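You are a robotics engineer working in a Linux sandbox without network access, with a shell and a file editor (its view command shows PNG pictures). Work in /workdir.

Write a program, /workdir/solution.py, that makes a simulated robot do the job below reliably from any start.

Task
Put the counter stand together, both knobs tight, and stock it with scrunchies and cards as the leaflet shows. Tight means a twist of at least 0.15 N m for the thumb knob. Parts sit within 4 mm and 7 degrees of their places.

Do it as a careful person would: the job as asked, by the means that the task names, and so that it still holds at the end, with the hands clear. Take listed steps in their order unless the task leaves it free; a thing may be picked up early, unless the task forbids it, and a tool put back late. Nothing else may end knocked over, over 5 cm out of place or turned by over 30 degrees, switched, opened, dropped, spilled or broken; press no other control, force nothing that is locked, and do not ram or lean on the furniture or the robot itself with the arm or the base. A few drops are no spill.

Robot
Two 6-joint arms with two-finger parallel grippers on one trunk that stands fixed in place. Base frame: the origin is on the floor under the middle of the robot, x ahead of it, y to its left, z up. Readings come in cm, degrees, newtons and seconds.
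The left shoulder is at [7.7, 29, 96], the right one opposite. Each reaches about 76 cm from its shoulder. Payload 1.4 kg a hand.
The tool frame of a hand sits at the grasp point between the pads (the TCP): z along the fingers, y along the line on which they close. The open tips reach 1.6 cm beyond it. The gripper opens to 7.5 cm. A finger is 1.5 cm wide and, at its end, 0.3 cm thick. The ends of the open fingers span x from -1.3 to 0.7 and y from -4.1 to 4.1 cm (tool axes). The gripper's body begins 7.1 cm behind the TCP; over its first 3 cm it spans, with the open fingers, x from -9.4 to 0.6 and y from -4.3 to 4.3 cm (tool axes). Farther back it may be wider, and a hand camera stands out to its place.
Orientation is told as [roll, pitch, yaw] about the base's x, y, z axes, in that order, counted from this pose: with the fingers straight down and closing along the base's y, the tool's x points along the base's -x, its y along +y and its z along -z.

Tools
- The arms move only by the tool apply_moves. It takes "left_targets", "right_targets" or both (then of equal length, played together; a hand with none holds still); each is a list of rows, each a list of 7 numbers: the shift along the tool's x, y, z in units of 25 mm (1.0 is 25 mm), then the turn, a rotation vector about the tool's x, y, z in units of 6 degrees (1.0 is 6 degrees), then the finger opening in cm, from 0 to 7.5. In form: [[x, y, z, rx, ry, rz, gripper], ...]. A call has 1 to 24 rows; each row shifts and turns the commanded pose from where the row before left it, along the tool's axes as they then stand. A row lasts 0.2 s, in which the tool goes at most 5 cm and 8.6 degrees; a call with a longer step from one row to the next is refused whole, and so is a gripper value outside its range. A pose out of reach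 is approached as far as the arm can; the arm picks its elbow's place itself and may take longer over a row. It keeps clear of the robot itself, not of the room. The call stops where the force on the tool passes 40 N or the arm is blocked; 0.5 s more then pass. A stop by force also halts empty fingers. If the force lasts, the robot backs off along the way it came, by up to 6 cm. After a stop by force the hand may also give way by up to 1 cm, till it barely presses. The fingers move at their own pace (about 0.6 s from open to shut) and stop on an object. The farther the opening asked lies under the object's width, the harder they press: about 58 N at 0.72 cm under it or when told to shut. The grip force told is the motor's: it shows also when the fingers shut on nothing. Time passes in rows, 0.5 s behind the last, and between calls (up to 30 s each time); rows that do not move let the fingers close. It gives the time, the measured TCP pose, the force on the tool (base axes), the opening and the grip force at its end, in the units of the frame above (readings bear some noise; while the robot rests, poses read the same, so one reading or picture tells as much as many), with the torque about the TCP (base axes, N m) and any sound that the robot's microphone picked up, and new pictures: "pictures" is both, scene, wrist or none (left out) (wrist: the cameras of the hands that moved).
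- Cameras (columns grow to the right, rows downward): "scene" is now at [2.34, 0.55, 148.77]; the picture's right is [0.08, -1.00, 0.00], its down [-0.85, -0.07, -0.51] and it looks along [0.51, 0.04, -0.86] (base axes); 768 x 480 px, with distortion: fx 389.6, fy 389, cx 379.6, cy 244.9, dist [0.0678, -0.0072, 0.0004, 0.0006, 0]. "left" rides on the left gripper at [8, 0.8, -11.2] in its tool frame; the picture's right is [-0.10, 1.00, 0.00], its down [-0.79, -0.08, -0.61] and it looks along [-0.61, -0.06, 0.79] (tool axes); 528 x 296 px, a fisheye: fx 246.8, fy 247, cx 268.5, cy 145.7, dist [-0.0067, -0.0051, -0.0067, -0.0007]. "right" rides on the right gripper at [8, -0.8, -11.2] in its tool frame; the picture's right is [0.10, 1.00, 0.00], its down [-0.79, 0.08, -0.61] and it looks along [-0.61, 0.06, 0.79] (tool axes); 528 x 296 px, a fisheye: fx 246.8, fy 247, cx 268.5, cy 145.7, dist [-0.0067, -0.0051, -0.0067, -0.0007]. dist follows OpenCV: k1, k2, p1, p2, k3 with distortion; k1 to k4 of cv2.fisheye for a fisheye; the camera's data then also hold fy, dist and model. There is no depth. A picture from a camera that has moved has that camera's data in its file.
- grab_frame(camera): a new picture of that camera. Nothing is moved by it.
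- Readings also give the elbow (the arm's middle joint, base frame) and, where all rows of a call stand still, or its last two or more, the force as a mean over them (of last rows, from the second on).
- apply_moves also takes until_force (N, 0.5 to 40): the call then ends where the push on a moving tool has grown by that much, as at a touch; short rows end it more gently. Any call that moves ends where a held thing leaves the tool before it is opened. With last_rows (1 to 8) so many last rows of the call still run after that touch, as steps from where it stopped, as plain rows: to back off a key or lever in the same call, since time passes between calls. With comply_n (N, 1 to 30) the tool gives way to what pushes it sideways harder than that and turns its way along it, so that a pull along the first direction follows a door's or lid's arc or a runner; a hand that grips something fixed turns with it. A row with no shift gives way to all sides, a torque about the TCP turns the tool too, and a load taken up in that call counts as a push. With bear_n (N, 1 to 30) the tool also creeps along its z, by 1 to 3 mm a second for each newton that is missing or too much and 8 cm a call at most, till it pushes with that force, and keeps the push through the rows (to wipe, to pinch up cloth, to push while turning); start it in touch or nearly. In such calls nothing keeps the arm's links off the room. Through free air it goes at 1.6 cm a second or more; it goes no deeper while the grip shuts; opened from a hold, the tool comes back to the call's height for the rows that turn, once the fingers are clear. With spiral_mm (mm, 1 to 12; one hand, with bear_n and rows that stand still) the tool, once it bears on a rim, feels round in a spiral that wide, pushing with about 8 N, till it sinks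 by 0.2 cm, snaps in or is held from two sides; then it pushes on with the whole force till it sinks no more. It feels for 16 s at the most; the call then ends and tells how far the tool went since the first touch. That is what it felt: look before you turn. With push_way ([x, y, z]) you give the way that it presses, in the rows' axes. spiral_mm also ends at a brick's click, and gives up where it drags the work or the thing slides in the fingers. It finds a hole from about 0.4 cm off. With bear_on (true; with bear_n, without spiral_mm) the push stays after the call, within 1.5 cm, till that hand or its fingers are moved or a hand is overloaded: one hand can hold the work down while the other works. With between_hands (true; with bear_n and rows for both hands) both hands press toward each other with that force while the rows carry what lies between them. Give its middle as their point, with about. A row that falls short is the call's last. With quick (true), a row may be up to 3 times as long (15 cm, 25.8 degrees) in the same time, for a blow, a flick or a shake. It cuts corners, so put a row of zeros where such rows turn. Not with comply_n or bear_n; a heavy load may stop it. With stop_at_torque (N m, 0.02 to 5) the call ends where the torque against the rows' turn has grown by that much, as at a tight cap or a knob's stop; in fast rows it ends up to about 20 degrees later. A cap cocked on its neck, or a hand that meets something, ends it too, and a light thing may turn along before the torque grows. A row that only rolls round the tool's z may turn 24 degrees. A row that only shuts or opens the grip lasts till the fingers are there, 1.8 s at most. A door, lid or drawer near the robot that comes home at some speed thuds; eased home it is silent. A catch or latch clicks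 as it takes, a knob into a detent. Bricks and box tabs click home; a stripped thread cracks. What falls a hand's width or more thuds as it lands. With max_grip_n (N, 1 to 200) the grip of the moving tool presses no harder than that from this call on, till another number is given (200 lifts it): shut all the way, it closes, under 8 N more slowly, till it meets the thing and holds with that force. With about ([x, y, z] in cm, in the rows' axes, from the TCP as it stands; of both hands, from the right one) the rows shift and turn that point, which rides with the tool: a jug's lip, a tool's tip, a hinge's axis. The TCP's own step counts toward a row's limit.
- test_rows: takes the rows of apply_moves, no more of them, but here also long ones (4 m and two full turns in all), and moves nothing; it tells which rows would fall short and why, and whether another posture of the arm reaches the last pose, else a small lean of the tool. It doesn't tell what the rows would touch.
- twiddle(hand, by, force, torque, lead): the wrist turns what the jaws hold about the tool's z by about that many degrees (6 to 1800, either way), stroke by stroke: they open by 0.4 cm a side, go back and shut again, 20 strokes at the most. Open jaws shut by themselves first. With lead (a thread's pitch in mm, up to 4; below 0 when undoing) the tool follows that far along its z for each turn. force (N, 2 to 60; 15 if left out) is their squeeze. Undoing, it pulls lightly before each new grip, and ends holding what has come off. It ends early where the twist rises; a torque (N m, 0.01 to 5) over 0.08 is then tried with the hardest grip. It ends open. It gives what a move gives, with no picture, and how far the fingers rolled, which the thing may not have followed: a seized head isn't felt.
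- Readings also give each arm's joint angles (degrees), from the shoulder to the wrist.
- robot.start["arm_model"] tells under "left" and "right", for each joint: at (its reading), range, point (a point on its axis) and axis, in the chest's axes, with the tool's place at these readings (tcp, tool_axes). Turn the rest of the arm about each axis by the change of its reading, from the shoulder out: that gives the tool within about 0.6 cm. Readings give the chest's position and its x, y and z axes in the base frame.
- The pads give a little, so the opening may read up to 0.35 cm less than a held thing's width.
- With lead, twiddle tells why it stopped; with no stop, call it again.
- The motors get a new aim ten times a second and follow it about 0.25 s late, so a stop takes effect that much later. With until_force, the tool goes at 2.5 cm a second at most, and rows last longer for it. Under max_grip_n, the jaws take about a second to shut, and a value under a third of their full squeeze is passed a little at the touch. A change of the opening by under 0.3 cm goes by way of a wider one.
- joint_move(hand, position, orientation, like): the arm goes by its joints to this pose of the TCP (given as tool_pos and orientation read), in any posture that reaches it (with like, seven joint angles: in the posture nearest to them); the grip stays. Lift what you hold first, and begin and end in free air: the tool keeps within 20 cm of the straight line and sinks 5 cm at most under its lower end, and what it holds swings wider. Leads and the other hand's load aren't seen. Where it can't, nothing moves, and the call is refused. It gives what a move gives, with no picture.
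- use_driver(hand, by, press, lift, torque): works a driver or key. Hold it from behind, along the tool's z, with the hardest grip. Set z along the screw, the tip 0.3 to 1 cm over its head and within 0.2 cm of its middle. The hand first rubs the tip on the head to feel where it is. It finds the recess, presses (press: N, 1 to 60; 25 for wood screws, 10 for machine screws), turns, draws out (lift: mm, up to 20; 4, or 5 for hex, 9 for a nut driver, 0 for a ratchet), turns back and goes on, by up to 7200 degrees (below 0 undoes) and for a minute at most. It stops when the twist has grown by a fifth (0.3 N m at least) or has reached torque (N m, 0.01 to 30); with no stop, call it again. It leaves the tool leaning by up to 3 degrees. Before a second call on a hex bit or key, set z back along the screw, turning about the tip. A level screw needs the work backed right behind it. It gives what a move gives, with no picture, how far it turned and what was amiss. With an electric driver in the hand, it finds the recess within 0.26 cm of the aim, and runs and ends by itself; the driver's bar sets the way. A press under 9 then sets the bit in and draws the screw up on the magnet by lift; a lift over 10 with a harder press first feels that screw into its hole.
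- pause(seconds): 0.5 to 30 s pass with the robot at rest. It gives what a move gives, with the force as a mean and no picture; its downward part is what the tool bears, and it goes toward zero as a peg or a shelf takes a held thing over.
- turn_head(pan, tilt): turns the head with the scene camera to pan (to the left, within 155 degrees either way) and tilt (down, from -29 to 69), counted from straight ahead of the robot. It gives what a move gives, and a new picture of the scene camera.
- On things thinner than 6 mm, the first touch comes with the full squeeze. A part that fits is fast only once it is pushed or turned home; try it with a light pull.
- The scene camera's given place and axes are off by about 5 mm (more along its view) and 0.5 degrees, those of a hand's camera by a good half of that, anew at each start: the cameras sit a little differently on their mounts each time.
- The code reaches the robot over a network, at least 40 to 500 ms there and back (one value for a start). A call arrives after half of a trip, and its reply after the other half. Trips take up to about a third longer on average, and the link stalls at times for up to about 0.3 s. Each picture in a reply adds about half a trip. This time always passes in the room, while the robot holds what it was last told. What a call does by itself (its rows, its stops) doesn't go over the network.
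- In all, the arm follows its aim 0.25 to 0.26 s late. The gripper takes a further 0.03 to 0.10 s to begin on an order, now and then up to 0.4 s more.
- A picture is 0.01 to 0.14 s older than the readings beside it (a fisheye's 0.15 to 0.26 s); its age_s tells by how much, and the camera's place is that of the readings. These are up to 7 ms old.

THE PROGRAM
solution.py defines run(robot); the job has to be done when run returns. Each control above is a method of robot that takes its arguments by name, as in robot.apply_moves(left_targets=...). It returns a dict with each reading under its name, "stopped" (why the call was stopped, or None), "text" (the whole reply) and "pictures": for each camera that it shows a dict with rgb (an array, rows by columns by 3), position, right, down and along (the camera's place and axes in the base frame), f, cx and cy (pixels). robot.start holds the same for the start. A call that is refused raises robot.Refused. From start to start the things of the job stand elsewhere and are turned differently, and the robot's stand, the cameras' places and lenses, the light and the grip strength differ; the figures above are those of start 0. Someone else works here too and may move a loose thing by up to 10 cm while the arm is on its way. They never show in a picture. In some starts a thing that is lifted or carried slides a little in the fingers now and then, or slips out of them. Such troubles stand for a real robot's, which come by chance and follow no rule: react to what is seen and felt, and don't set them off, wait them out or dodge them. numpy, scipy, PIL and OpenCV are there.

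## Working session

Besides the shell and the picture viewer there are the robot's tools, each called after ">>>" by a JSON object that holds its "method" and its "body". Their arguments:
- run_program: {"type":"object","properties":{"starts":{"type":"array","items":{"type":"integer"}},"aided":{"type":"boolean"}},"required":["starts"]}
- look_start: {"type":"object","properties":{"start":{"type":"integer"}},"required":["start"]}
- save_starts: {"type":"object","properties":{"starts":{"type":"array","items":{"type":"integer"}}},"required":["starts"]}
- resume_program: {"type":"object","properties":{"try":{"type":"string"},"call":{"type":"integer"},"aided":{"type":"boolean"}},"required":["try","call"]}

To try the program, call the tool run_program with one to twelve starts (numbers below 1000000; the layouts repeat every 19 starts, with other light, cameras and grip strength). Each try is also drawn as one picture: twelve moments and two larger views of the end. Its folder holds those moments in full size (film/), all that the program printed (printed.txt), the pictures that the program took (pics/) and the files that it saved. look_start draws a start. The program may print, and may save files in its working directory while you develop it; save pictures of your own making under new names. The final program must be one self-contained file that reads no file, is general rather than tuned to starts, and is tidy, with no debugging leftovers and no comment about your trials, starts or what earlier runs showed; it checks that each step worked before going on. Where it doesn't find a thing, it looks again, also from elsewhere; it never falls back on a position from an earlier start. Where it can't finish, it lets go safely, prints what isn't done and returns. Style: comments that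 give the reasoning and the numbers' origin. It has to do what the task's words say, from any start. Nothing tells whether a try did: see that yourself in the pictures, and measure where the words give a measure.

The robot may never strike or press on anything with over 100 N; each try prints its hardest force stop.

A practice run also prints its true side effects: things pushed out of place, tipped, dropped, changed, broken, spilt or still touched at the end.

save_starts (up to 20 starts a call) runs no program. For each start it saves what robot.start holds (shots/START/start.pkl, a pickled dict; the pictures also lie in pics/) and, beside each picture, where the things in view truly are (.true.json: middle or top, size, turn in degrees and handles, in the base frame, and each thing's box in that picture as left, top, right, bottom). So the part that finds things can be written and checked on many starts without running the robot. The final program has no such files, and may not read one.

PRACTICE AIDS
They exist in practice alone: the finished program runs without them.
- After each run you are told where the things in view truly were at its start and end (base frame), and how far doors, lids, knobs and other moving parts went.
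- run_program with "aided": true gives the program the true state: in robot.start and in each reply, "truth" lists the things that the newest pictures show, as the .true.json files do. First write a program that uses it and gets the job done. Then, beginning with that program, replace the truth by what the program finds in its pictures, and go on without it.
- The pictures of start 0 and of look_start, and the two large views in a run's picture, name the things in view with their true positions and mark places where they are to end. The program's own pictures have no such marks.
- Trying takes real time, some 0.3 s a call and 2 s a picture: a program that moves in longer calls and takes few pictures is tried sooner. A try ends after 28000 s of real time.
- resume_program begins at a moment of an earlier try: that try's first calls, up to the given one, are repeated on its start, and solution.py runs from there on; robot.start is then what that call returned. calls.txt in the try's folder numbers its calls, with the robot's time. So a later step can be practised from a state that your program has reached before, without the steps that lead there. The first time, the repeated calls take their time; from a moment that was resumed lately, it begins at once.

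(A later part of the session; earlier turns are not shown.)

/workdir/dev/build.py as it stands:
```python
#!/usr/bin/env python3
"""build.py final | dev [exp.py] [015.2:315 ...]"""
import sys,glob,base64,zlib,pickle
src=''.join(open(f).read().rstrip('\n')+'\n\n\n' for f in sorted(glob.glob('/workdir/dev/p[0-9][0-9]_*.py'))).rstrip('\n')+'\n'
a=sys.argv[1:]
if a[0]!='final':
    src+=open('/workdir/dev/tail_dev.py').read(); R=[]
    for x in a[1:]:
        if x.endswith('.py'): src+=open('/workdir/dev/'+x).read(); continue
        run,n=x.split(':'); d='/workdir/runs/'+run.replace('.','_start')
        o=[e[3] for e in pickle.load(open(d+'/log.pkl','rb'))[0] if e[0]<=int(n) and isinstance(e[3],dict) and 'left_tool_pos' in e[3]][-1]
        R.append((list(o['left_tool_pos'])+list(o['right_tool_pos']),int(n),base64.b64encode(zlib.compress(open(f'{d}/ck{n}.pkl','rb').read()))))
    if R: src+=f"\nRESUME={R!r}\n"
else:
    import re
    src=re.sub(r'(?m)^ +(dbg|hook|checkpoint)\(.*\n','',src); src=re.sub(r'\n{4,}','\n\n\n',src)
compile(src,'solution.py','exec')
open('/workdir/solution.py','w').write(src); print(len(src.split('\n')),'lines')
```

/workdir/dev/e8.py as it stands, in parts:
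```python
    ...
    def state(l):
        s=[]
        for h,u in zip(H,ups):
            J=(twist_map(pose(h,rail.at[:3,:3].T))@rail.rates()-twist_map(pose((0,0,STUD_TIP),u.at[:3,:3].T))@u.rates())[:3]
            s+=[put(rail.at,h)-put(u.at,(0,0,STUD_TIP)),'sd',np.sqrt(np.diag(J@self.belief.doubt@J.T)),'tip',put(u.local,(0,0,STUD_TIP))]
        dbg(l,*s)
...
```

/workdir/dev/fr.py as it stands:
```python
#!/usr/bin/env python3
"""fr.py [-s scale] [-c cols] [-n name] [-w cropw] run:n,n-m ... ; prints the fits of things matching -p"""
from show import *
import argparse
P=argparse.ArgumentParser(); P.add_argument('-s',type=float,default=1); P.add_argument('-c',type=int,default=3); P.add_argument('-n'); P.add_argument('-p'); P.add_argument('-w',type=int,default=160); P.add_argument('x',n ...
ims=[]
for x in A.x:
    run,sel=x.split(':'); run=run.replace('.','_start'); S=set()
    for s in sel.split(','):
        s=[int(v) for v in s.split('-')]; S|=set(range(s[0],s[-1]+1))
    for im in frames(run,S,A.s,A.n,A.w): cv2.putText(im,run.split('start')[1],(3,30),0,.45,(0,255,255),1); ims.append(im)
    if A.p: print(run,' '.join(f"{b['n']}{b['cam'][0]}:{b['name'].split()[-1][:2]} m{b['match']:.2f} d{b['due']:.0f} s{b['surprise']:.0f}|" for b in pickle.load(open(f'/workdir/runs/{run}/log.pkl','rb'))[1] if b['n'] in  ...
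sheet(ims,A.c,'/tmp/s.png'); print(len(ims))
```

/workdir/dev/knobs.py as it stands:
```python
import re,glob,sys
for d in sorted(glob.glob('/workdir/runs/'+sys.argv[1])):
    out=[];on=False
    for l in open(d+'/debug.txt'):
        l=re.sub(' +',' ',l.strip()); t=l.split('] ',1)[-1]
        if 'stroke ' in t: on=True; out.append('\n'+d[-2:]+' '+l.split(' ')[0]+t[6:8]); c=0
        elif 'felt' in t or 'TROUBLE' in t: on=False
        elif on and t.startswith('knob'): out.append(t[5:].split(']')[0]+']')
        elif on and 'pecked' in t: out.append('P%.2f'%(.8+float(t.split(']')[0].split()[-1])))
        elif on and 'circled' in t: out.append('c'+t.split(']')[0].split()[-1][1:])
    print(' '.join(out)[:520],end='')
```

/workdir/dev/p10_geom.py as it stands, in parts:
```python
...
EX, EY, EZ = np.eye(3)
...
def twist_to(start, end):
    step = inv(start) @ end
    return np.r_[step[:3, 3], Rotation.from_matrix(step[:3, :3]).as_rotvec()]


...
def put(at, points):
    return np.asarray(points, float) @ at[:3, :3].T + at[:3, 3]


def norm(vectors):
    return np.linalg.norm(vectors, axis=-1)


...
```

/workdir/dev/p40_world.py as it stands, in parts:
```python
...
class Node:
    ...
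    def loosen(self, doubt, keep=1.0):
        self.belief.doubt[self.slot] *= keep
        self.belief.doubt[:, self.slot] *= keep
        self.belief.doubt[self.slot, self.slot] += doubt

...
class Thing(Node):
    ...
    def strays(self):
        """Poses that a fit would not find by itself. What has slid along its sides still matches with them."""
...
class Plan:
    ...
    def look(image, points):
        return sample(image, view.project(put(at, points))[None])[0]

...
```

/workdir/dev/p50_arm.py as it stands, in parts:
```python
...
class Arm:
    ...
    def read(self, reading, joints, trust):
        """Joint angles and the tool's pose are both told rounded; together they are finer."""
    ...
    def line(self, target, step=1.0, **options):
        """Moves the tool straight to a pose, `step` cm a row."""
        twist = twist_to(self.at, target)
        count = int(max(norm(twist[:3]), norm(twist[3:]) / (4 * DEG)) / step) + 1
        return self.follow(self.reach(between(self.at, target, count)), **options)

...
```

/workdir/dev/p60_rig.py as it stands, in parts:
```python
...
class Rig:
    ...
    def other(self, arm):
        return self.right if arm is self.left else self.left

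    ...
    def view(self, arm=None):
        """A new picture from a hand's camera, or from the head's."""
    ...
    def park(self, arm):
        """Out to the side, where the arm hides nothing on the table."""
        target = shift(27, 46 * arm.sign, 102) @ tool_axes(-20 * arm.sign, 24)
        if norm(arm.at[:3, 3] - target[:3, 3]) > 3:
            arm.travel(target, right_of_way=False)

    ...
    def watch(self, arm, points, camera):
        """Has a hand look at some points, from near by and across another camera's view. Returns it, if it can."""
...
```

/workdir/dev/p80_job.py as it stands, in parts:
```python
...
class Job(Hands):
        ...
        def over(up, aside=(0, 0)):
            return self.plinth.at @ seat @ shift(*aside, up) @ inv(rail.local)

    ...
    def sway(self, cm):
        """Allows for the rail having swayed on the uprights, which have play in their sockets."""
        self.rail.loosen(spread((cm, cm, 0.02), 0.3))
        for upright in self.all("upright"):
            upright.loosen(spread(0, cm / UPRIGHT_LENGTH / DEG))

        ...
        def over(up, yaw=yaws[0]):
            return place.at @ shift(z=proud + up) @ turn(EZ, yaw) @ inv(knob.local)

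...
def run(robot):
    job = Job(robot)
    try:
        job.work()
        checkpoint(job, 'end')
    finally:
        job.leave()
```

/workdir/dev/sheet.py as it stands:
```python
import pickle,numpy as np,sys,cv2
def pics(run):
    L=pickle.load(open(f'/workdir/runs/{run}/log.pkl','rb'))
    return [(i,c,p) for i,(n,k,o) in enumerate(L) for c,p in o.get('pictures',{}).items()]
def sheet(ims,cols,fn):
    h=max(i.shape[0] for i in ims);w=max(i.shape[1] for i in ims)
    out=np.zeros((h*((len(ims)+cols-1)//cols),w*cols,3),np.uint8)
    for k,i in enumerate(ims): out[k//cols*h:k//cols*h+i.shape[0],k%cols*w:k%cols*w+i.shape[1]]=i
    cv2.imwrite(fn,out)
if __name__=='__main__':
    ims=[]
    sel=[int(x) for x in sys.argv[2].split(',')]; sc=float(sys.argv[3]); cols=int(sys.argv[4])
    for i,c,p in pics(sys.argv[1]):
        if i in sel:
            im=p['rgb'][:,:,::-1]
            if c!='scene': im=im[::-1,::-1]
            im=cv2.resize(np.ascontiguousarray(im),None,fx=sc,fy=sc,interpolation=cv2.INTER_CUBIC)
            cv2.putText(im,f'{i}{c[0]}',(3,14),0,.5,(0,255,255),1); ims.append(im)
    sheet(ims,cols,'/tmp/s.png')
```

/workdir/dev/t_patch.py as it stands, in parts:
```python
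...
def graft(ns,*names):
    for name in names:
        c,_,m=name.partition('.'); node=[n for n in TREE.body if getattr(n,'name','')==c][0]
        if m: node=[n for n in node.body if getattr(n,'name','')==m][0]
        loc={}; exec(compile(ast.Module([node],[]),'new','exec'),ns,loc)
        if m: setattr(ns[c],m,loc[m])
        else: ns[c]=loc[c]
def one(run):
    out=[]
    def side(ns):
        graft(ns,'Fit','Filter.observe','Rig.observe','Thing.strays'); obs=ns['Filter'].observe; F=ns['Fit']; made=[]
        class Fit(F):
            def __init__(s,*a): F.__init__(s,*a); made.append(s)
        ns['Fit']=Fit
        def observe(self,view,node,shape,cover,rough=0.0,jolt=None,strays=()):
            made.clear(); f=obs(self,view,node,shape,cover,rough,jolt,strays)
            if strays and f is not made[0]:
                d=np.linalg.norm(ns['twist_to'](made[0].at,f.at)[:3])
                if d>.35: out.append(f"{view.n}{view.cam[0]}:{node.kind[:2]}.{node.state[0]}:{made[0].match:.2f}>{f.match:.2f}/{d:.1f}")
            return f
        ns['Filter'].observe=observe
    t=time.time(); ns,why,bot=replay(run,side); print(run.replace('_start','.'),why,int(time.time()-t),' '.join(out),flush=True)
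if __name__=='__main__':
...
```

View /tmp/s.png

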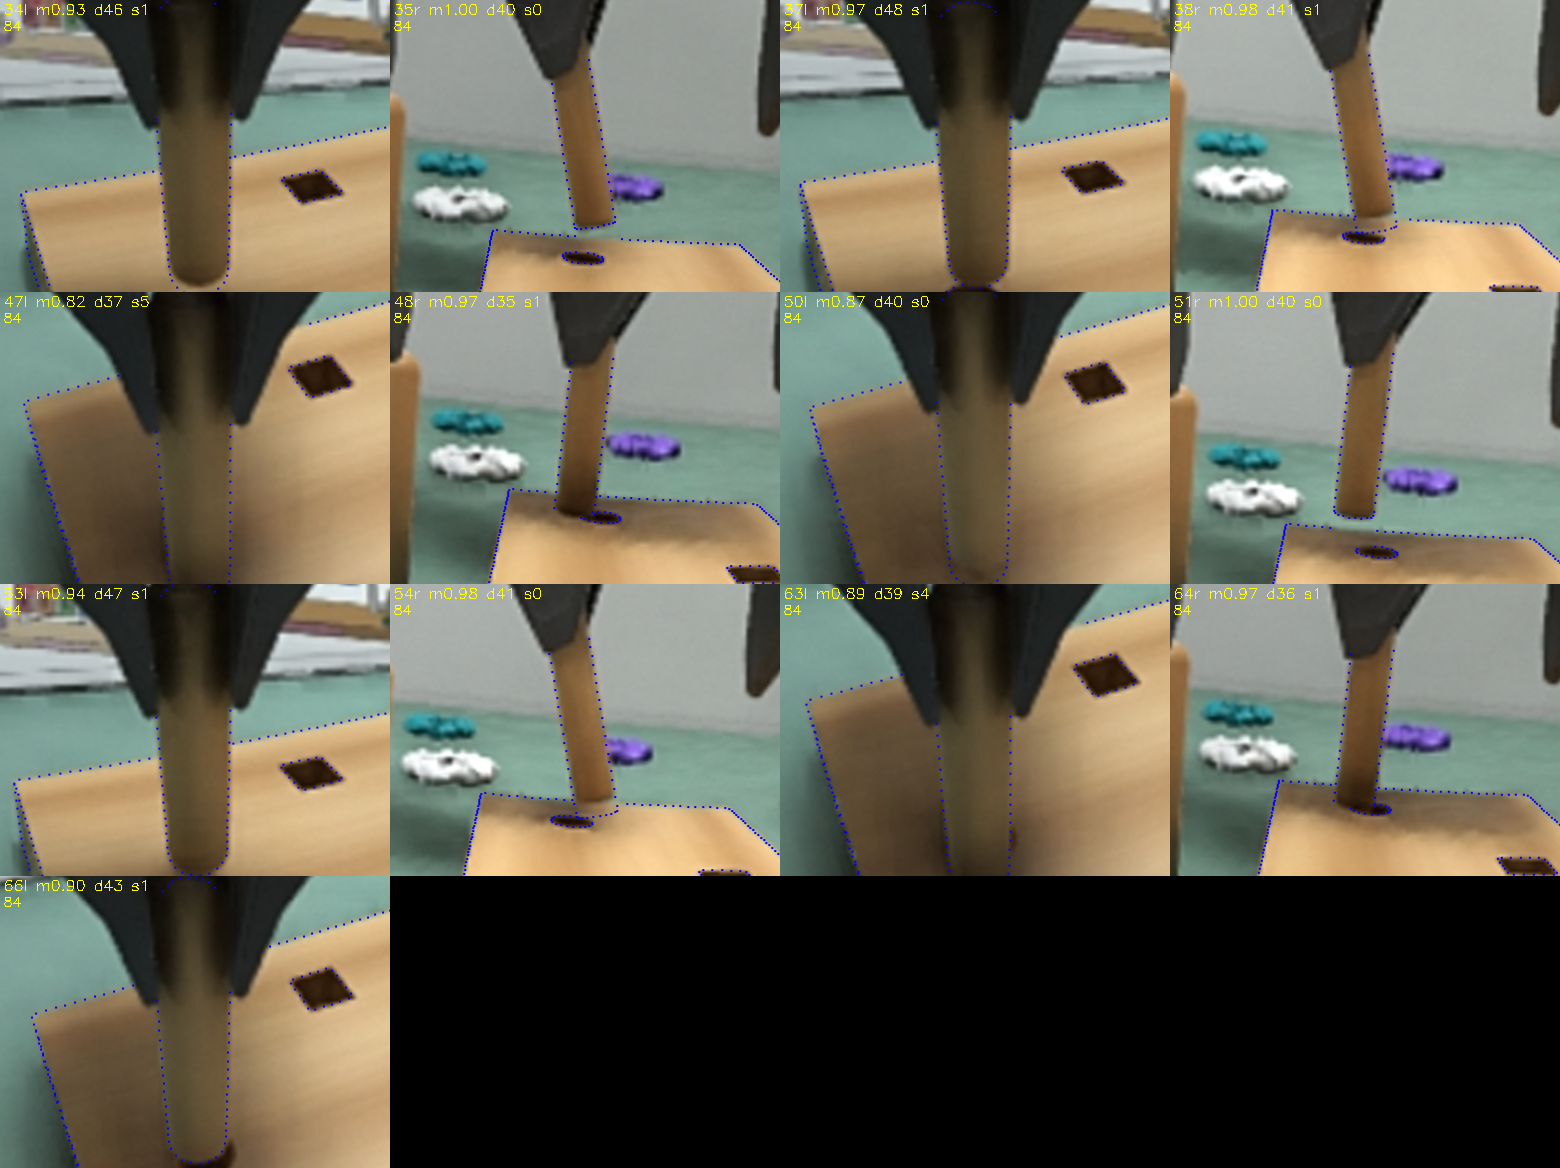

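```bash
cd /workdir/dev; cat cache/patch.log | cut -c1-400
```

```text
045.54 diverged 413 apply_moves joint_move 80 208r:kn.h:0.48>0.67/0.5
045.55 diverged 850 grab_frame apply_moves 98 96r:up.l:0.87>0.99/0.7
045.57 diverged 75 grab_frame apply_moves 27 
045.56 diverged 222 grab_frame apply_moves 61 38r:up.l:0.73>0.94/1.0 49r:up.l:0.90>0.95/0.6 158l:ra.l:0.74>0.76/0.6
045.58 diverged 134 grab_frame apply_moves 35 
045.59 diverged 84 grab_frame apply_moves 32 52r:up.l:0.83>0.87/0.7
045.61 diverged 86 apply_moves grab_frame 30 
045.60 diverged 370 apply_moves joint_move 87 99l:up.h:0.96>0.98/0.5
045.62 diverged 323 apply_moves grab_frame 82 
045.63 diverged 340 grab_frame apply_moves 84 
045.64 diverged 292 grab_frame apply_moves 73 141r:up.h:0.87>0.95/5.2 142l:up.h:0.94>0.99/5.1
046.66 diverged 199 grab_frame joint_move 57 77r:po.h:0.70>0.96/1.1 104l:up.h:0.92>0.97/0.5
045.65 diverged 370 grab_frame apply_moves 91 135l:up.h:0.76>0.83/0.4
046.68 diverged 29 apply_moves grab_frame 19 20r:ra.l:0.79>0.83/0.4
046.67 diverged 332 grab_frame apply_moves 81 128l:up.h:0.79>0.90/1.0 129r:up.h:0.88>0.99/2.0
046.69 diverged 250 apply_moves grab_frame 67 94l:up.h:0.74>0.94/2.6 169l:ra.l:0.72>0.76/0.5
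046.70 diverged 29 grab_frame apply_moves 20 
046.71 diverged 87 grab_frame apply_moves 31 
046.72 diverged 113 joint_move apply_moves 39 
046.73 diverged 104 apply_moves grab_frame 37 39r:up.l:0.80>0.96/0.5
046.74 diverged 87 grab_frame apply_moves 36 79r:up.l:0.71>0.92/0.6
046.76 diverged 113 apply_moves grab_frame 38 5s:up.l:0.77>0.99/1.1 110l:ra.l:0.54>0.91/1.5
046.77 diverged 86 grab_frame apply_moves 31 83l:up.l:0.02>0.88/6.6
046.75 returned 131 164l:ra.l:0.78>0.81/0.7 628r:kn.h:0.00>0.91/0.7
```

```bash
cd /workdir/dev; python3 - <<'E'
s=open('t_patch.py').read()
a=s.index("        graft(ns,'Fit'"); b=s.index("    t=time.time()")
s=s[:a]+'''        old=ns['Rig'].observe,ns['Filter'].observe
        graft(ns,'Fit','Filter.observe','Rig.observe','Thing.strays'); new=ns['Rig'].observe,ns['Filter'].observe; F=ns['Fit']; made=[]
        class Fit(F):
            def __init__(s,*a): F.__init__(s,*a); made.append(s)
        ns['Fit']=Fit
        def observe(self,view,thing,*a):
            if thing.strays():
                B=self.belief; keep=B.doubt.copy(),B.nodes; B.nodes=[]; made.clear(); ns['Filter'].observe=new[1]
                f=new[0](self,view,thing,*a); B.doubt,B.nodes=keep
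                if f is not made[0]:
                    d=np.linalg.norm(ns['twist_to'](made[0].at,f.at)[:3])
                    if d>.35:
                        out.append(f"{view.n}{view.cam[0]}:{thing.kind[:2]}.{thing.state[0]}:{made[0].match:.2f}x{made[0].due:.0f}>{f.match:.2f}x{f.due:.0f}/{d:.1f}")
                        im=cv2.resize(view.rgb[:,:,::-1].astype(np.uint8),None,fx=2,fy=2,interpolation=cv2.INTER_CUBIC); P=[]
                        for g,col in ((made[0],(255,0,0)),(f,(0,0,255))):
                            for p in ns['Outline'](view,thing.shape,g.at,g.cover).pixels: P.append(p); x,y=np.rint(p*2+.5).astype(int); im[y:y+2,x:x+2]=col
                        c=(np.min(P,0)+np.max(P,0)); im=cv2.getRectSubPix(im,(300,400),(float(c[0]),float(c[1])))
                        im=np.ascontiguousarray(im[::-1,::-1] if view.fisheye else im); cv2.putText(im,run[1:3]+'.'+run[-2:]+' '+out[-1],(3,14),0,.42,(0,255,255),1)
                        cv2.imwrite(f'cache/j_{run}_{view.n:04d}_{thing.kind}.png',im)
            ns['Filter'].observe=old[1]
            return old[0](self,view,thing,*a)
        ns['Rig'].observe=observe; ns['Filter'].observe=old[1]
'''+s[b:]
open('t_patch.py','w').write(s)
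E
OMP_NUM_THREADS=1 timeout 2400 python3 t_patch.py '045*' '046*' > cache/patch.log 2>&1
```

```text
Still running in the background as job /tmp/bash_jobs.1000/4e666ccedad0 (pid 13530).
```

```bash
cd /workdir/dev; while [ ! -f /tmp/bash_jobs.1000/4e666ccedad0/rc ]; do sleep 5; done; cat cache/patch.log | sed 's/returned//' | cut -c1-330
```

```text
045.55  158 96r:up.l:0.88x65>0.99x64/0.7
045.54  166 
045.56  141 38r:up.l:0.71x84>0.94x76/1.0 158l:ra.l:0.75x115>0.77x116/0.6
045.57  153 112l:ra.l:0.20x14>1.00x5/1.0 166l:kn.h:0.76x39>0.92x39/0.5 352l:ra.l:0.03x99>0.53x52/9.5
045.58  127 182l:ra.l:0.74x85>0.76x89/0.4
045.59  155 52r:up.l:0.83x67>0.87x66/0.7 320l:ra.l:0.69x31>0.79x33/0.5 996r:ca.h:0.72x109>0.99x139/2.0
045.60  136 99l:up.h:0.95x52>0.98x56/0.5
045.61  132 96r:up.l:0.73x44>0.92x44/0.4 117l:ra.l:0.10x154>0.54x46/5.1 226l:ra.l:0.39x23>0.56x7/6.1
045.62  109 
045.63  109 
045.64  111 141r:up.h:0.88x54>0.96x59/5.2 184r:kn.h:0.50x32>0.67x36/0.5
045.65  107 38r:up.l:0.78x84>0.93x77/0.8 41r:up.l:0.79x85>0.91x81/0.4 49r:up.l:0.78x85>0.92x80/0.6 135l:up.h:0.77x31>0.84x36/0.7
046.66  138 77r:po.h:0.74x24>0.95x33/0.7 192r:kn.h:0.47x31>0.70x38/1.3
046.67  189 128l:up.h:0.82x41>0.88x51/1.0 129r:up.h:0.27x57>0.87x60/4.5
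046.68  178 20r:ra.l:0.80x150>0.83x150/0.4 107l:up.h:0.73x48>0.81x46/6.7
046.69  188 94l:up.h:0.75x36>0.92x54/2.6 829r:ca.h:0.73x109>0.97x141/0.5 845r:ca.h:0.45x109>0.75x124/0.7
046.70  142 67l:ra.l:0.69x179>0.75x164/0.4 70l:ra.l:0.66x183>0.75x163/0.4 97l:up.h:0.90x44>0.95x46/0.4
046.71  157 155s:ra.l:0.74x132>0.77x158/0.9
046.72  163 138l:up.h:0.87x48>0.94x50/0.4 203l:ra.l:0.73x140>0.77x143/0.5 206l:ra.l:0.74x105>0.83x107/0.4
046.73  152 39r:up.l:0.80x32>0.96x32/0.5 128l:up.l:0.88x140>0.90x141/0.7
046.74  242 79r:up.l:0.71x5>0.92x5/0.6 107r:up.l:0.83x57>0.92x65/0.4
046.75  158 164l:ra.l:0.77x80>0.81x84/0.7 628r:kn.h:0.00x17>0.91x43/0.7
046.76  145 5s:up.l:0.77x33>0.99x49/1.1 9l:up.l:0.44x109>0.97x146/1.0 110l:ra.l:0.28x25>0.91x10/1.6 123r:ra.l:0.69x32>0.98x52/1.1 126r:ra.l:0.73x34>0.97x52/1.0 134r:ra.l:0.72x32>0.98x51/1.0 139r:ra.l:0.70x148>0.98x158/1.1 142r:ra.l:0.70x176>0.87x183/1.1 147r:ra.h:0.60x78>0.77x86/1.1
046.77  179 83l:up.l:0.02x94>0.90x110/6.6 86l:up.l:0.65x114>0.87x106/6.3 96r:up.l:0.51x34>0.93x53/6.3 99r:up.l:0.49x33>0.89x52/6.2 109r:up.l:0.54x35>0.94x53/5.9 112r:up.l:0.55x35>0.96x53/6.0 115r:up.l:0.51x34>0.94x52/6.0 126r:up.l:0.53x34>0.93x52/5.8 129r:up.l:0.54x34>0.91x52/6.0 132r:up.l:0.55x34>0.89x51/6.0 140r:up.l:0.51x34>0
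```

```bash
cd /workdir/dev; python3 - <<'E'
import cv2,glob
from sheet import sheet
sel='045_start64_0141 046_start68_0107 046_start67_0128 046_start67_0129 045_start65_0135 045_start60_0099 045_start57_0352 045_start61_0117 045_start56_0038 045_start65_0038 046_start66_0077 046_start66_0192'.split()
sheet([cv2.imread(glob.glob(f'cache/j_{s}*')[0]) for s in sel],6,'/tmp/s.png')
E
```

```text
(no output)
```

View /tmp/s.png

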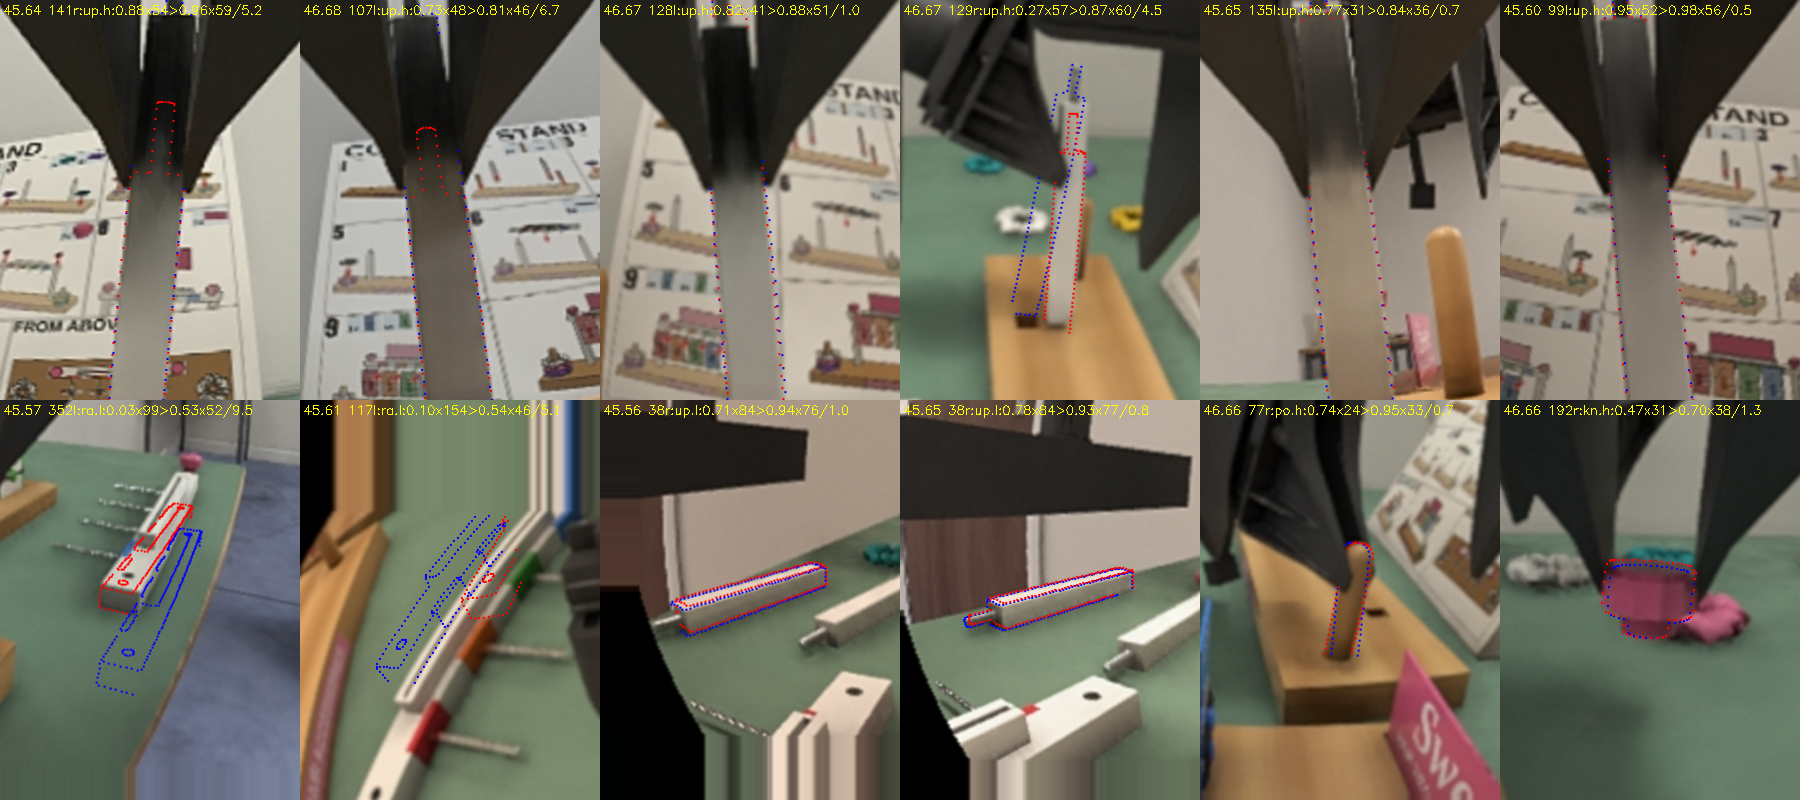

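```bash
cd /workdir/dev; ./E <<'E'
sub('''            jolt = jolt + sum(np.outer(way, way) / len(strays) for way in (twist_to(guess, at) for at in strays))
''','''            for at in strays:  # just so much that the farthest of them is no surprise
                jolt = jolt + np.outer(twist_to(guess, at), twist_to(guess, at)) / (9 * len(strays))
''')
sub('''            better = other.match > fit.match + 0.15
            if size > 16:  # the ends of a long thing are only a small share of its outline
                better |= other.match > max(fit.match, 0.75) and other.score > 1.04 * fit.score + 4
            if other.good and (better or not strays or fit.surprise > 30):
''','''            bar = fit.match * (fit.surprise < 30)
            bar = bar + 0.15 if node.parent else max(bar + 0.06, 0.8)  # on the bare table, outlines are sharp
            if other.good and (other.match > bar or not strays):
''')
sub('self.score, self.match, self.due','_, self.match, self.due')
sub('''        if self.kind in ("upright", "post", "card") and lying or self.kind == "upright" and held:
''','''        if self.kind in ("upright", "post", "card") and lying:
''')
E
rm cache/j_*; OMP_NUM_THREADS=1 timeout 575 python3 t_patch.py '046_start6[79]' '046_start7[67]' 045_start57 045_start61 | cut -c1-400
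```

```text
046.69 returned 122 66r:up.l:0.91x23>0.99x22/0.4 94l:up.h:0.75x36>0.92x56/2.6 829r:ca.h:0.73x109>0.99x143/0.5 845r:ca.h:0.45x109>0.75x124/0.7
046.67 returned 127 129r:up.h:0.27x57>0.89x65/2.6
046.76 returned 125 5s:up.l:0.77x33>0.99x49/1.1 9l:up.l:0.44x109>0.97x146/1.0 110l:ra.l:0.28x25>0.91x10/1.6 123r:ra.l:0.69x32>0.98x51/1.1 126r:ra.l:0.73x34>0.97x51/1.0 134r:ra.l:0.72x32>0.97x52/1.0 139r:ra.l:0.70x148>0.97x158/1.1 142r:ra.l:0.70x176>0.88x181/1.1 147r:ra.h:0.60x78>0.77x86/1.1 247l:ra.l:0.77x9>0.85x10/0.5
046.77 returned 173 86l:up.l:0.65x114>0.87x106/6.3 96r:up.l:0.51x34>0.93x52/6.2 99r:up.l:0.49x33>0.90x52/6.1 109r:up.l:0.54x35>0.93x54/5.8 112r:up.l:0.55x35>0.94x54/6.0 115r:up.l:0.51x34>0.93x52/5.9 126r:up.l:0.53x34>0.93x52/5.8 129r:up.l:0.54x34>0.89x51/5.9 132r:up.l:0.55x34>0.90x51/5.8 140r:up.l:0.51x34>0.95x52/5.9 145l:up.l:0.67x82>0.99x94/5.9 148l:up.l:0.69x81>0.99x80/5.9 172r:ra.l:0.59x121>0.
045.57 returned 139 
045.61 returned 136 96r:up.l:0.73x44>0.92x44/0.4
```

```bash
cd /workdir/dev; ./E <<'E'
sub('''                if self.look(eyes, peg) is False:
''','''                if self.look(eyes, peg) is False:
                    place.thing = None
''')
E
grep -n "TROUBLE" ../runs/048_start{74,79,80,81,82,83,84,85}/debug.txt | cut -c12-140; n=$(grep -m1 "take the thread" ../runs/048_start81/debug.txt | sed 's/\[\([0-9]*\).*/\1/'); ./D 048.81 $((n-95)) $n 110;  n=$(grep -m1 "hang square" ../runs/048_start82/debug.txt | sed 's/\[\([0-9]*\).*/\1/'); ./D 048.82 $((n-50)) $((n+20)) 150; OMP_NUM_THREADS=1 timeout 500 python3 t_patch.py '048_start8[16]' | cut -c1-400
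```

```text
_start81/debug.txt:24:[221 384s] TROUBLE the purple scrunchie is not where it was
_start81/debug.txt:94:[478 854s] TROUBLE the left pink knob does not take the thread
_start82/debug.txt:9:[79 157s] TROUBLE the right wood post does not go in
_start82/debug.txt:12:[99 197s] TROUBLE no part found for the right wood post
_start82/debug.txt:25:[227 460s] TROUBLE the wood post is not in its socket
_start82/debug.txt:28:[248 504s] TROUBLE the wood post is not in its socket
_start82/debug.txt:34:[288 581s] TROUBLE the right wood post does not go in
_start82/debug.txt:154:[1082 2063s] TROUBLE the red card does not hang square
_start83/debug.txt:5:[50 93s] TROUBLE the left wood post does not go in
_start83/debug.txt:12:[94 166s] TROUBLE the left wood post does not go in
_start84/debug.txt:27:[113 216s] TROUBLE the left wood post does not go in
_start84/debug.txt:101:[511 937s] TROUBLE the left arm does not reach
_start85/debug.txt:15:[129 263s] TROUBLE the white upright slipped out
[384] rail [-0.05 0.1 0.01 -0.01 2.06 0.28] [([40.3, 1.3, 91.0], [89.6, 92.3], -94.0)]
[389] CHECKPOINT left pink knob
[398] stroke left 30 0.0
[399] knob [-0.4 0.09 2.51]
[402] knob [0.1 0.24 1.48]
[406] pecked 0 [ 0.17 -0.05 0.2 ]
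[409] knob [-0.28 0.37 1.01]
[411] knob [ 0.11 -0.14 1.7 ] pulled 1.54 0.91
[415] knob [ 0.23 -0.09 1.56] pulled 1.5 0.89
[416] knob [ 0.25 -0.04 1.49]
[423] pecked 0 [0.07 0.05 0.21]
[426] knob [-0.3 0.19 0.97]
[428] knob [ 0.09 -0.16 1.61] pulled 1.53 0.92
[432] knob [ 0.23 -0.01 1.67] pulled 1.62 0.88
[433] knob [ 0.22 -0.05 1.67]
[439] pecked 0 [0.08 0.01 0.19]
[442] knob [-0.54 0.33 0.93]
[444] knob [ 0.49 -0.24 1.37] pulled 1.33 0.92
[448] knob [ 0.49 -0.15 1.42] pulled 1.38 0.92
[449] knob [ 0.48 -0.2 1.35]
[454] pecked 0 [0.12 0.1 0.2 ]
[457] knob [-0.27 -0.16 1.04]
[459] knob [0.18 0.08 1.55] pulled 1.55 0.94
[463] knob [0.27 0.1 1.62] pulled 1.61 0.92
[464] knob [0.26 0.05 1.63]
[471] pecked 0 [0.12 0.04 0.23]
[474] knob [-0.28 0.22 1.06]
[476] knob [ 0.14 -0.06 1.62] pulled 1.56 0.95
[478] TROUBLE the left pink knob does not take the thread
[1033] hangs [ 0.25 -0.09 0.02 -1.8 -0.61 0.33] [([38.4, 1.9, 87.9], [83.6, 92.3], -89.0)]
[1033] CHECKPOINT orange card
[1036] hangs [-0.11 -0.09 -0.01 -2.13 -0.83 -1.26] [([37.9, 7.1, 87.9], [83.6, 92.3], -90.0)]
[1036] CHECKPOINT red card
[1048] card [-4.3 -0.11 0.24 -0.12 -6.14 -0.33]
[1050] card [-3.66 0.09 0.45 0.36 -0.18 0.08]
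[1053] card [-1.3 -0.12 0.4 -0.09 -0.14 0.08]
[1058] hangs [-1.15 0.04 0.01 0.29 -0.28 -0.3 ] [([36.8, 12.3, 87.9], [83.7, 92.2], -89.0)]
[1066] hangs [-0.34 0.1 0.02 1.55 -0.17 0.35] [([37.6, 12.2, 87.9], [83.6, 92.2], -89.0)]
[1072] hangs [-0.33 0.1 0. 1.58 -0. -0.17] [([37.6, 12.2, 87.9], [83.6, 92.2], -89.0)]
[1078] hangs [-0.31 0.12 0.01 1.74 -0.29 -0.51] [([37.6, 12.3, 87.9], [83.6, 92.3], -90.0)]
[1082] TROUBLE the red card does not hang square
[1087] CHECKPOINT orange card
[1090] hangs [-0.11 0.25 0.02 4.41 -0.17 -2.63] [([37.9, 7.0, 87.9], [83.5, 92.3], -92.0)]
[1090] CHECKPOINT red card
[1092] hangs [-0.26 0.09 0.03 1.6 0.32 -0.3 ] [([37.7, 12.3, 87.9], [83.6, 92.3], -90.0)]
[1100] hangs [-0.02 0.16 0.03 2.03 0.06 -0.09] [([37.9, 12.3, 87.9], [83.6, 92.3], -90.0)]
[1100] CHECKPOINT blue cardmultiprocessing.pool.RemoteTraceback: 
"""
Traceback (most recent call last):
  File "/workdir/dev/t_patch.py", line 38, in one
    t=time.time(); ns,why,bot=replay(run,side); print(run.replace('_start','.'),why,int(time.time()-t),' '.join(out),flush=True)
                              ~~~~~~^^^^^^^^^^
  File "/workdir/dev/replay.py", line 26, in replay
    job=ns['JOB']=ns['Job'](ns['Rec'](bot)); job.work()
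                                             ~~~~~~~~^^
  File "sol", line 2370, in work
  File "sol", line 1758, in begin
  File "sol", line 1389, in survey
  File "sol", line 2321, in locate
  File "sol", line 1373, in locate
  File "/workdir/dev/t_patch.py", line 36, in observe
    return old[0](self,view,thing,*a)
           ~~~~~~^^^^^^^^^^^^^^^^^^^^
  File "sol", line 1332, in observe
  File "sol", line 2454, in _observe
  File "sol", line 580, in observe
AttributeError: 'Fit' object has no attribute 'score'
"""

The above exception was the direct cause of the following exception:

Traceback (most recent call last):
  File "/workdir/dev/t_patch.py", line 40, in <module>
    Pool(2).map(one,[d.split('/')[-1] for p in sys.argv[1:] for d in sorted(glob.glob('/workdir/runs/'+p))],1)
    ~~~~~~~~~~~^^^^^^^^^^^^^^^^^^^^^^^^^^^^^^^^^^^^^^^^^^^^^^^^^^^^^^^^^^^^^^^^^^^^^^^^^^^^^^^^^^^^^^^^^^^^^^^
AttributeError: 'Fit' object has no attribute 'score'
```

```bash
cd /workdir/dev; sed -i 's/def __init__(s,\*a): F.__init__(s,\*a); made.append(s)/def __init__(s,*a): F.__init__(s,*a); s.score=s.due*(2*s.match-1); made.append(s)/' t_patch.py; OMP_NUM_THREADS=1 timeout 500 python3 t_patch.py '048_start8[16]' | cut -c1-300; ./D 048.81 479 530 110; ./D 048.84 500 520; python3 knobs.py '048*' | cut -c1-200 | head -30; ./fr.py -s 3 -c 5 -n knob -w 110 048.81:399-444
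```

```text
048.86 diverged 339 apply_moves grab_frame 148 219r:ra.l:0.52x7>0.88x5/0.9
048.81 diverged 352 grab_frame apply_moves 164 71l:po.h:0.74x30>0.98x39/0.5
[485] touched [-0.05 0.08 0.2 ] [-0.3 0.1 7.2]
[494] scores [96 74 73 82 87 82 78 83 84 83 83 77 80 89 83 82 80 75 85 84 70 69 71 76 85 84 79 71 75 74 78 80 
[494] fallen pink knob [26.13 -0.5 75.22] [0. 0. 1.] [([33.4, -26.5, 74.9], [74.0, 75.9], -39.0), ([26.0, -1.2
[494] CHECKPOINT left pink knob
[503] stroke left 31 0.0
[505] knob [-0.12 0.03 2.41]
[509] knob [0.04 0.2 1.59]
[516] pecked 0 [0.13 0.12 0.03]
[519] knob [-0. 0.03 0.61]
[521] knob [0.11 0.28 0.81] pulled 1.26 0.91
[500] pecked 0 [0.13 0.04 0.15]
[503] knob [-0.29 0.07 1.12]
[505] knob [ 0.7 -0.12 1.39] pulled 1.54 0.97
[509] knob [ 0.99 -0.02 1.48] pulled 1.54 0.87
[510] knob [ 0.88 -0.29 1.49]
[511] TROUBLE the left arm does not reach
[518] touched [-0.1 -0.07 0.33] [-1.6 0.1 8.7]

74 [409 l [-0.08 -0.16 2.61] [ 0.28 -0.09 1.59] P0.62 [0.01 0.09 0.54] [0.11 0.2 0.71] 
74 [602 r [-0.09 -0.03 2.12] [ 0.08 -0.09 1.36] P0.56 [-0.07 0.06 0.52] [-0.09 0.04 0.56]
78 [406 l [-0.01 0.08 2.34] [ 0.09 -0.01 1.45] P0.55 [-0.13 0.01 -1.59] [0.1 0.2 0.47]
79 [403 l [ 0.07 -0.01 2.39] [0.01 0.09 1.18] P0.83 [0.08 0.09 0.61] [0.28 0.36 0.89] 
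79 [603 r [-0.15 0.2 2.37] [ 0.06 -0.04 1.18] P0.63 [-0.04 -0.06 0.52] [-0.05 -0.07 0.57]
80 [375 l [-0.11 0.03 2.31] [-0.16 0.11 1.3 ] P0.58 [ 0.03 -0.02 0.54] [0.1 0.11 0.66] 
80 [563 r [-0.41 -0.27 2.5 ] [-0.17 0.18 1.32] P0.82 [-0.13 -0. 0.56] [-0.15 -0.05 0.62]
81 [398 l [-0.4 0.09 2.51] [0.1 0.24 1.48] P1.00 [-0.28 0.37 1.01] [ 0.11 -0.14 1.7 ] [ 0.23 -0.09 1.56] [ 0.25 -0.04 1.49] P1.01 [-0.3 0.19 0.97] [ 0.09 -0.16 1.61] [ 0.23 -0.01 1.67] [ 0.22 -0.05 1.
81 [503 l [-0.12 0.03 2.41] [0.04 0.2 1.59] P0.83 [-0. 0.03 0.61] [0.11 0.28 0.81] 
81 [695 r [ 0.35 -0.17 2.32] [0.
82 [529 l [ 0.29 -0.09 2.43] [0.22 0.13 1.44] P0.51 [ 0.05 -0.03 0.52] [0.13 0.14 0.67] 
82 [720 r [-0.2 -0.27 2.38] [0.15 0.13 1.48] P0.53 [ 0.09 -0.11 0.45] [ 0.07 -0.13 0.51]
83 [539 l [0.14 0.38 2.24] [0.2 0.1 1.54] P0.59 [0.05 0.16 0.64] [0.32 0.37 0.99] 
83 [731 r [ 0.19 -0.3 2.72] [-0.08 -0.05 1.65] P0.64 [-0.28 -0.15 0.67] [-0.19 -0.38 1.49] [ 0.18 -0.13 1.84] [ 0.23 -0.19 1.83] P0.50 [-0.02 0.06 0.46] [-0.06 -0.06 0.57]
84 [476 l [-0.37 0.06 2.61] [0.25 0.15 1.67] P0.95 [-0.19 -0.12 1.06] [ 0.06 -0.03 1.55] [-0.11 0.07 1. ] [-0.25 -0.3 0.83] P0.95 [-0.29 0.07 1.12] [ 0.7 -0.12 1.39] [ 0.99 -0.02 1.48] [ 0.88 -0.29 1.
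84 [536 l [0.09 0. 2.44] [0.15 0.1 1.64] P0.85 [-0.04 0.1 0.69] [0.04 0.23 0.79] 
84 [739 r [ 0.01 -0.14 2.54] [0.15 0.24 1.5 ] P0.93 [-0.1 -0.1 0.88] [ 0.04 -0.02 1.47] [0. 0.07 1.48] [0. 0.09 1.48] P0.87 [-0.13 -0.01 0.65] [-0.14 -0.04 0.68]
85 [437 l [-0.11 0. 2.17] [0.2 0.18 1.51] P0.51 [-0.11 -0.01 0.47] [-0.07 0.07 0.54] 
85 [640 r [0.12 0.03 2.08] [0.03 0.05 1.24] P0.48 [-0.07 -0.1 0.44] [-0.08 -0.1 0.48]
7
```

View /tmp/s.png

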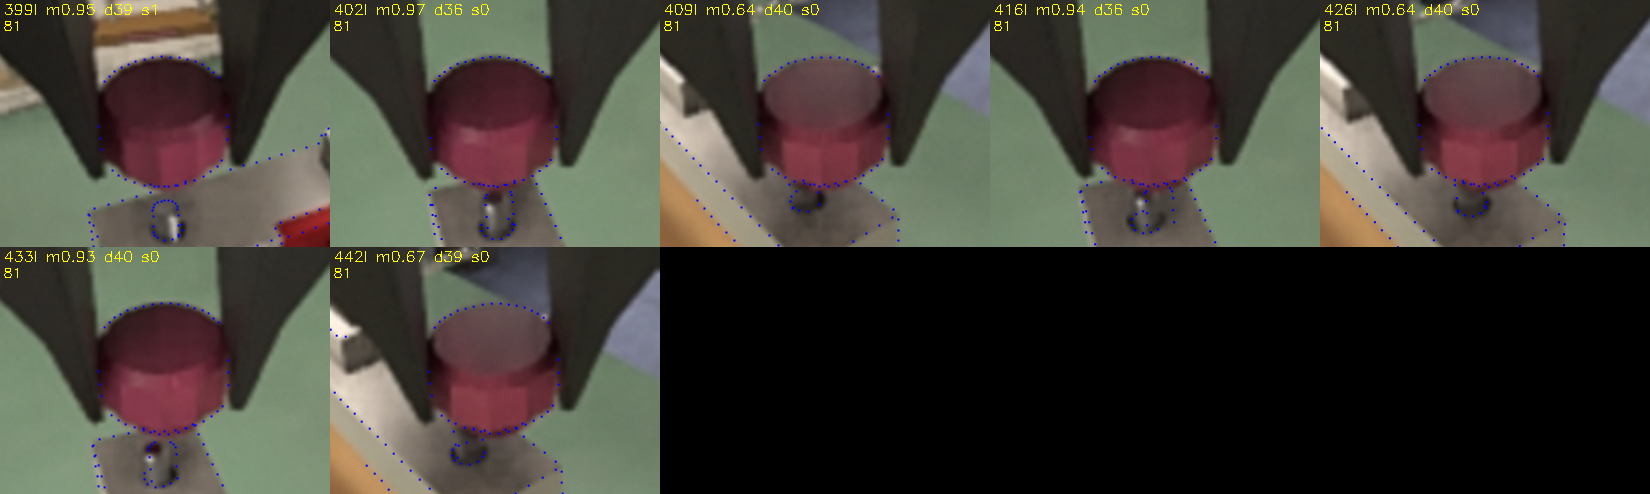

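```bash
cd /workdir/dev; cat knobs.py; for b in 045 046; do python3 knobs.py "$b*" | python3 -c "
import sys,re
for l in sys.stdin:
    p=re.findall(r'P([-\d.]+)',l)
    if p: print(l.split()[0]+l.split()[2]+':'+','.join(p),end=' ')
print()"; done; awk '/def peck/,/def touch_down/' p50_arm.py
```

```text
import re,glob,sys
for d in sorted(glob.glob('/workdir/runs/'+sys.argv[1])):
    out=[];on=False
    for l in open(d+'/debug.txt'):
        l=re.sub(' +',' ',l.strip()); t=l.split('] ',1)[-1]
        if 'stroke ' in t: on=True; out.append('\n'+d[-2:]+' '+l.split(' ')[0]+t[6:8]); c=0
        elif 'felt' in t or 'TROUBLE' in t: on=False
        elif on and t.startswith('knob'): out.append(t[5:].split(']')[0]+']')
        elif on and 'pecked' in t: out.append('P%.2f'%(.8+float(t.split(']')[0].split()[-1])))
        elif on and 'circled' in t: out.append('c'+t.split(']')[0].split()[-1][1:])
    print(' '.join(out)[:520],end='')
54l:0.75 54r:0.67 55l:0.52 55r:0.63 56l:0.56 56r:0.57 57l:1.00,0.92,0.93,0.99 57l:0.88 57r:0.56 58l:0.61 58r:0.59 59l:0.53 59r:0.95,0.95,0.93,0.91 59r:0.75 60l:0.62 60r:0.57 61l:0.70 61r:0.56 62l:0.68 62r:0.51 63l:0.73 63r:0.55 64l:0.74 64r:0.37 65l:0.80 65r:0.61 
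66l:0.65 66r:0.62 67l:0.54 67r:0.74 68l:0.59 68r:0.59 69l:0.52 69r:0.55 70l:0.84 70r:0.51 71l:0.65 71r:0.62 72l:0.69 72r:0.53 73l:0.58 73r:0.46 74l:0.51 74r:1.12,1.02 75l:0.74 75r:0.78,0.77 76l:0.75 76r:0.54 77l:0.45,1.12 77l:0.44 
    def peck(self, target, about, depth, offsets=(0, 0.06, -0.06)):
        """Takes points of the tool straight down through their places. Tells whether they sank in.

        Only the three middle joints move in that, so a stroke strays in their plane alone.
        It is rehearsed to just above the place, and then made at a few offsets in that plane.
        """
        self.take_aim()
        self.home_in(shift(z=0.8) @ target, within=0.05, about=about, tries=5)
        still, out, shifted = self.goal, np.array([np.cos(self.goal[0]), np.sin(self.goal[0]), 0]), target
        middle = np.array([0, 1, 1, 1, 0, 0])
        self.lead = self.lead * middle  # the others would creep on under their lead

        def stroke(offset, end):
            heights = np.r_[1.2, 1.2, np.arange(1.0, end - 0.01, -0.2)]
            postures = self.reach(np.array([pose(offset * out + height * EZ) @ shifted for height in heights]))
            self.follow(np.where(middle, postures, still))
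            return np.reshape(put(self.at, about) - put(target, about), (-1, 3))

        for _ in range(3):
            miss = stroke(0, 0.2).mean(0) - 0.2 * EZ
            dbg('  rehearsed', miss, miss @ out, np.cross(out, miss)[2])
            shifted = pose(-0.7 * (miss @ out * out + miss[2] * EZ)) @ shifted
            if abs(miss @ out) < 0.05:
                break
        for offset in offsets:
            ends = stroke(offset, -depth)
            dbg('  pecked', offset, ends.ravel())
            if ends[:, 2].max() < -0.45 * depth:
                return True
        return False

    def press(self, tools, forces, about=np.zeros(3), led=False):
        """Goes through poses, a row each, pushing at a point of the tool with forces in N.

        The joints are springs, so a push is a command beyond the pose. Each joint is wound
        up by its own share; a plain step downward would swing the soft wrist aside.
        """
        postures = self.reach(np.array(tools))
        wind = []
        for joints, tool, force in zip(postures, tools, np.broadcast_to(forces, (len(tools), 3))):
            torques = force @ (twist_map(pose(about, tool[:3, :3].T)) @ self.linkage.motion(joints))[:3] / 100
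            wind.append(torques / STIFFNESS)
        if led:
            return self.play(np.add(self.leading(postures)[:-1], wind))
        self.goal, self.lead = postures[-1], np.zeros(6)
        return self.play(postures + DROOP + wind)

    def touch_down(self, tool):
```

```bash
cd /workdir/dev; ./E <<'E'
sub('''cannot be turned as it is held")
        self.park(self.other(arm))
''','''cannot be turned as it is held")
''')
sub('''        def look():
            knob.loosen(knob.jolt(0.05, 2))
            self.sway(0.15)
            self.look([arm], knob)
''','''        def look(*others):
            knob.loosen(knob.jolt(0.05, 2))
            self.sway(0.15)
            self.look([arm, *others], knob)
''')
sub('''        arm.line(over(0.6), 0.3)
        for attempt''','''        arm.line(over(0.6), 0.3)
        look(*self.watch(self.other(arm), put(place.at, [0 * EZ, 3 * EZ]), arm.camera))
        self.park(self.other(arm))  # the turning hand needs the room
        for attempt''')
sub('''        for _ in range(4):
            arm.opening, before = 6.0,''','''        for attempt in range(4):
            arm.opening, before = 6.0,''')
sub('''            push = max(-out, 0.1)
''','''            push = max(-out, 0.1) + 0.08 * attempt * (out < -0.25)  # friction would leave it as short again
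''')
E
./build.py dev; python3 lint.py
```

```text
2513 lines
UNDEFINED RESUME run
UNDEFINED experiment run
unused ['on_restored', 'sys', 'persistent_id', 'os', 'persistent_load']
unused local persistent_id {'s'}
unused local persistent_load {'s'}
long [1491, 1756, 1880, 1888, 2427, 2433, 2443, 2464, 2465, 2472, 2509] 2513
```

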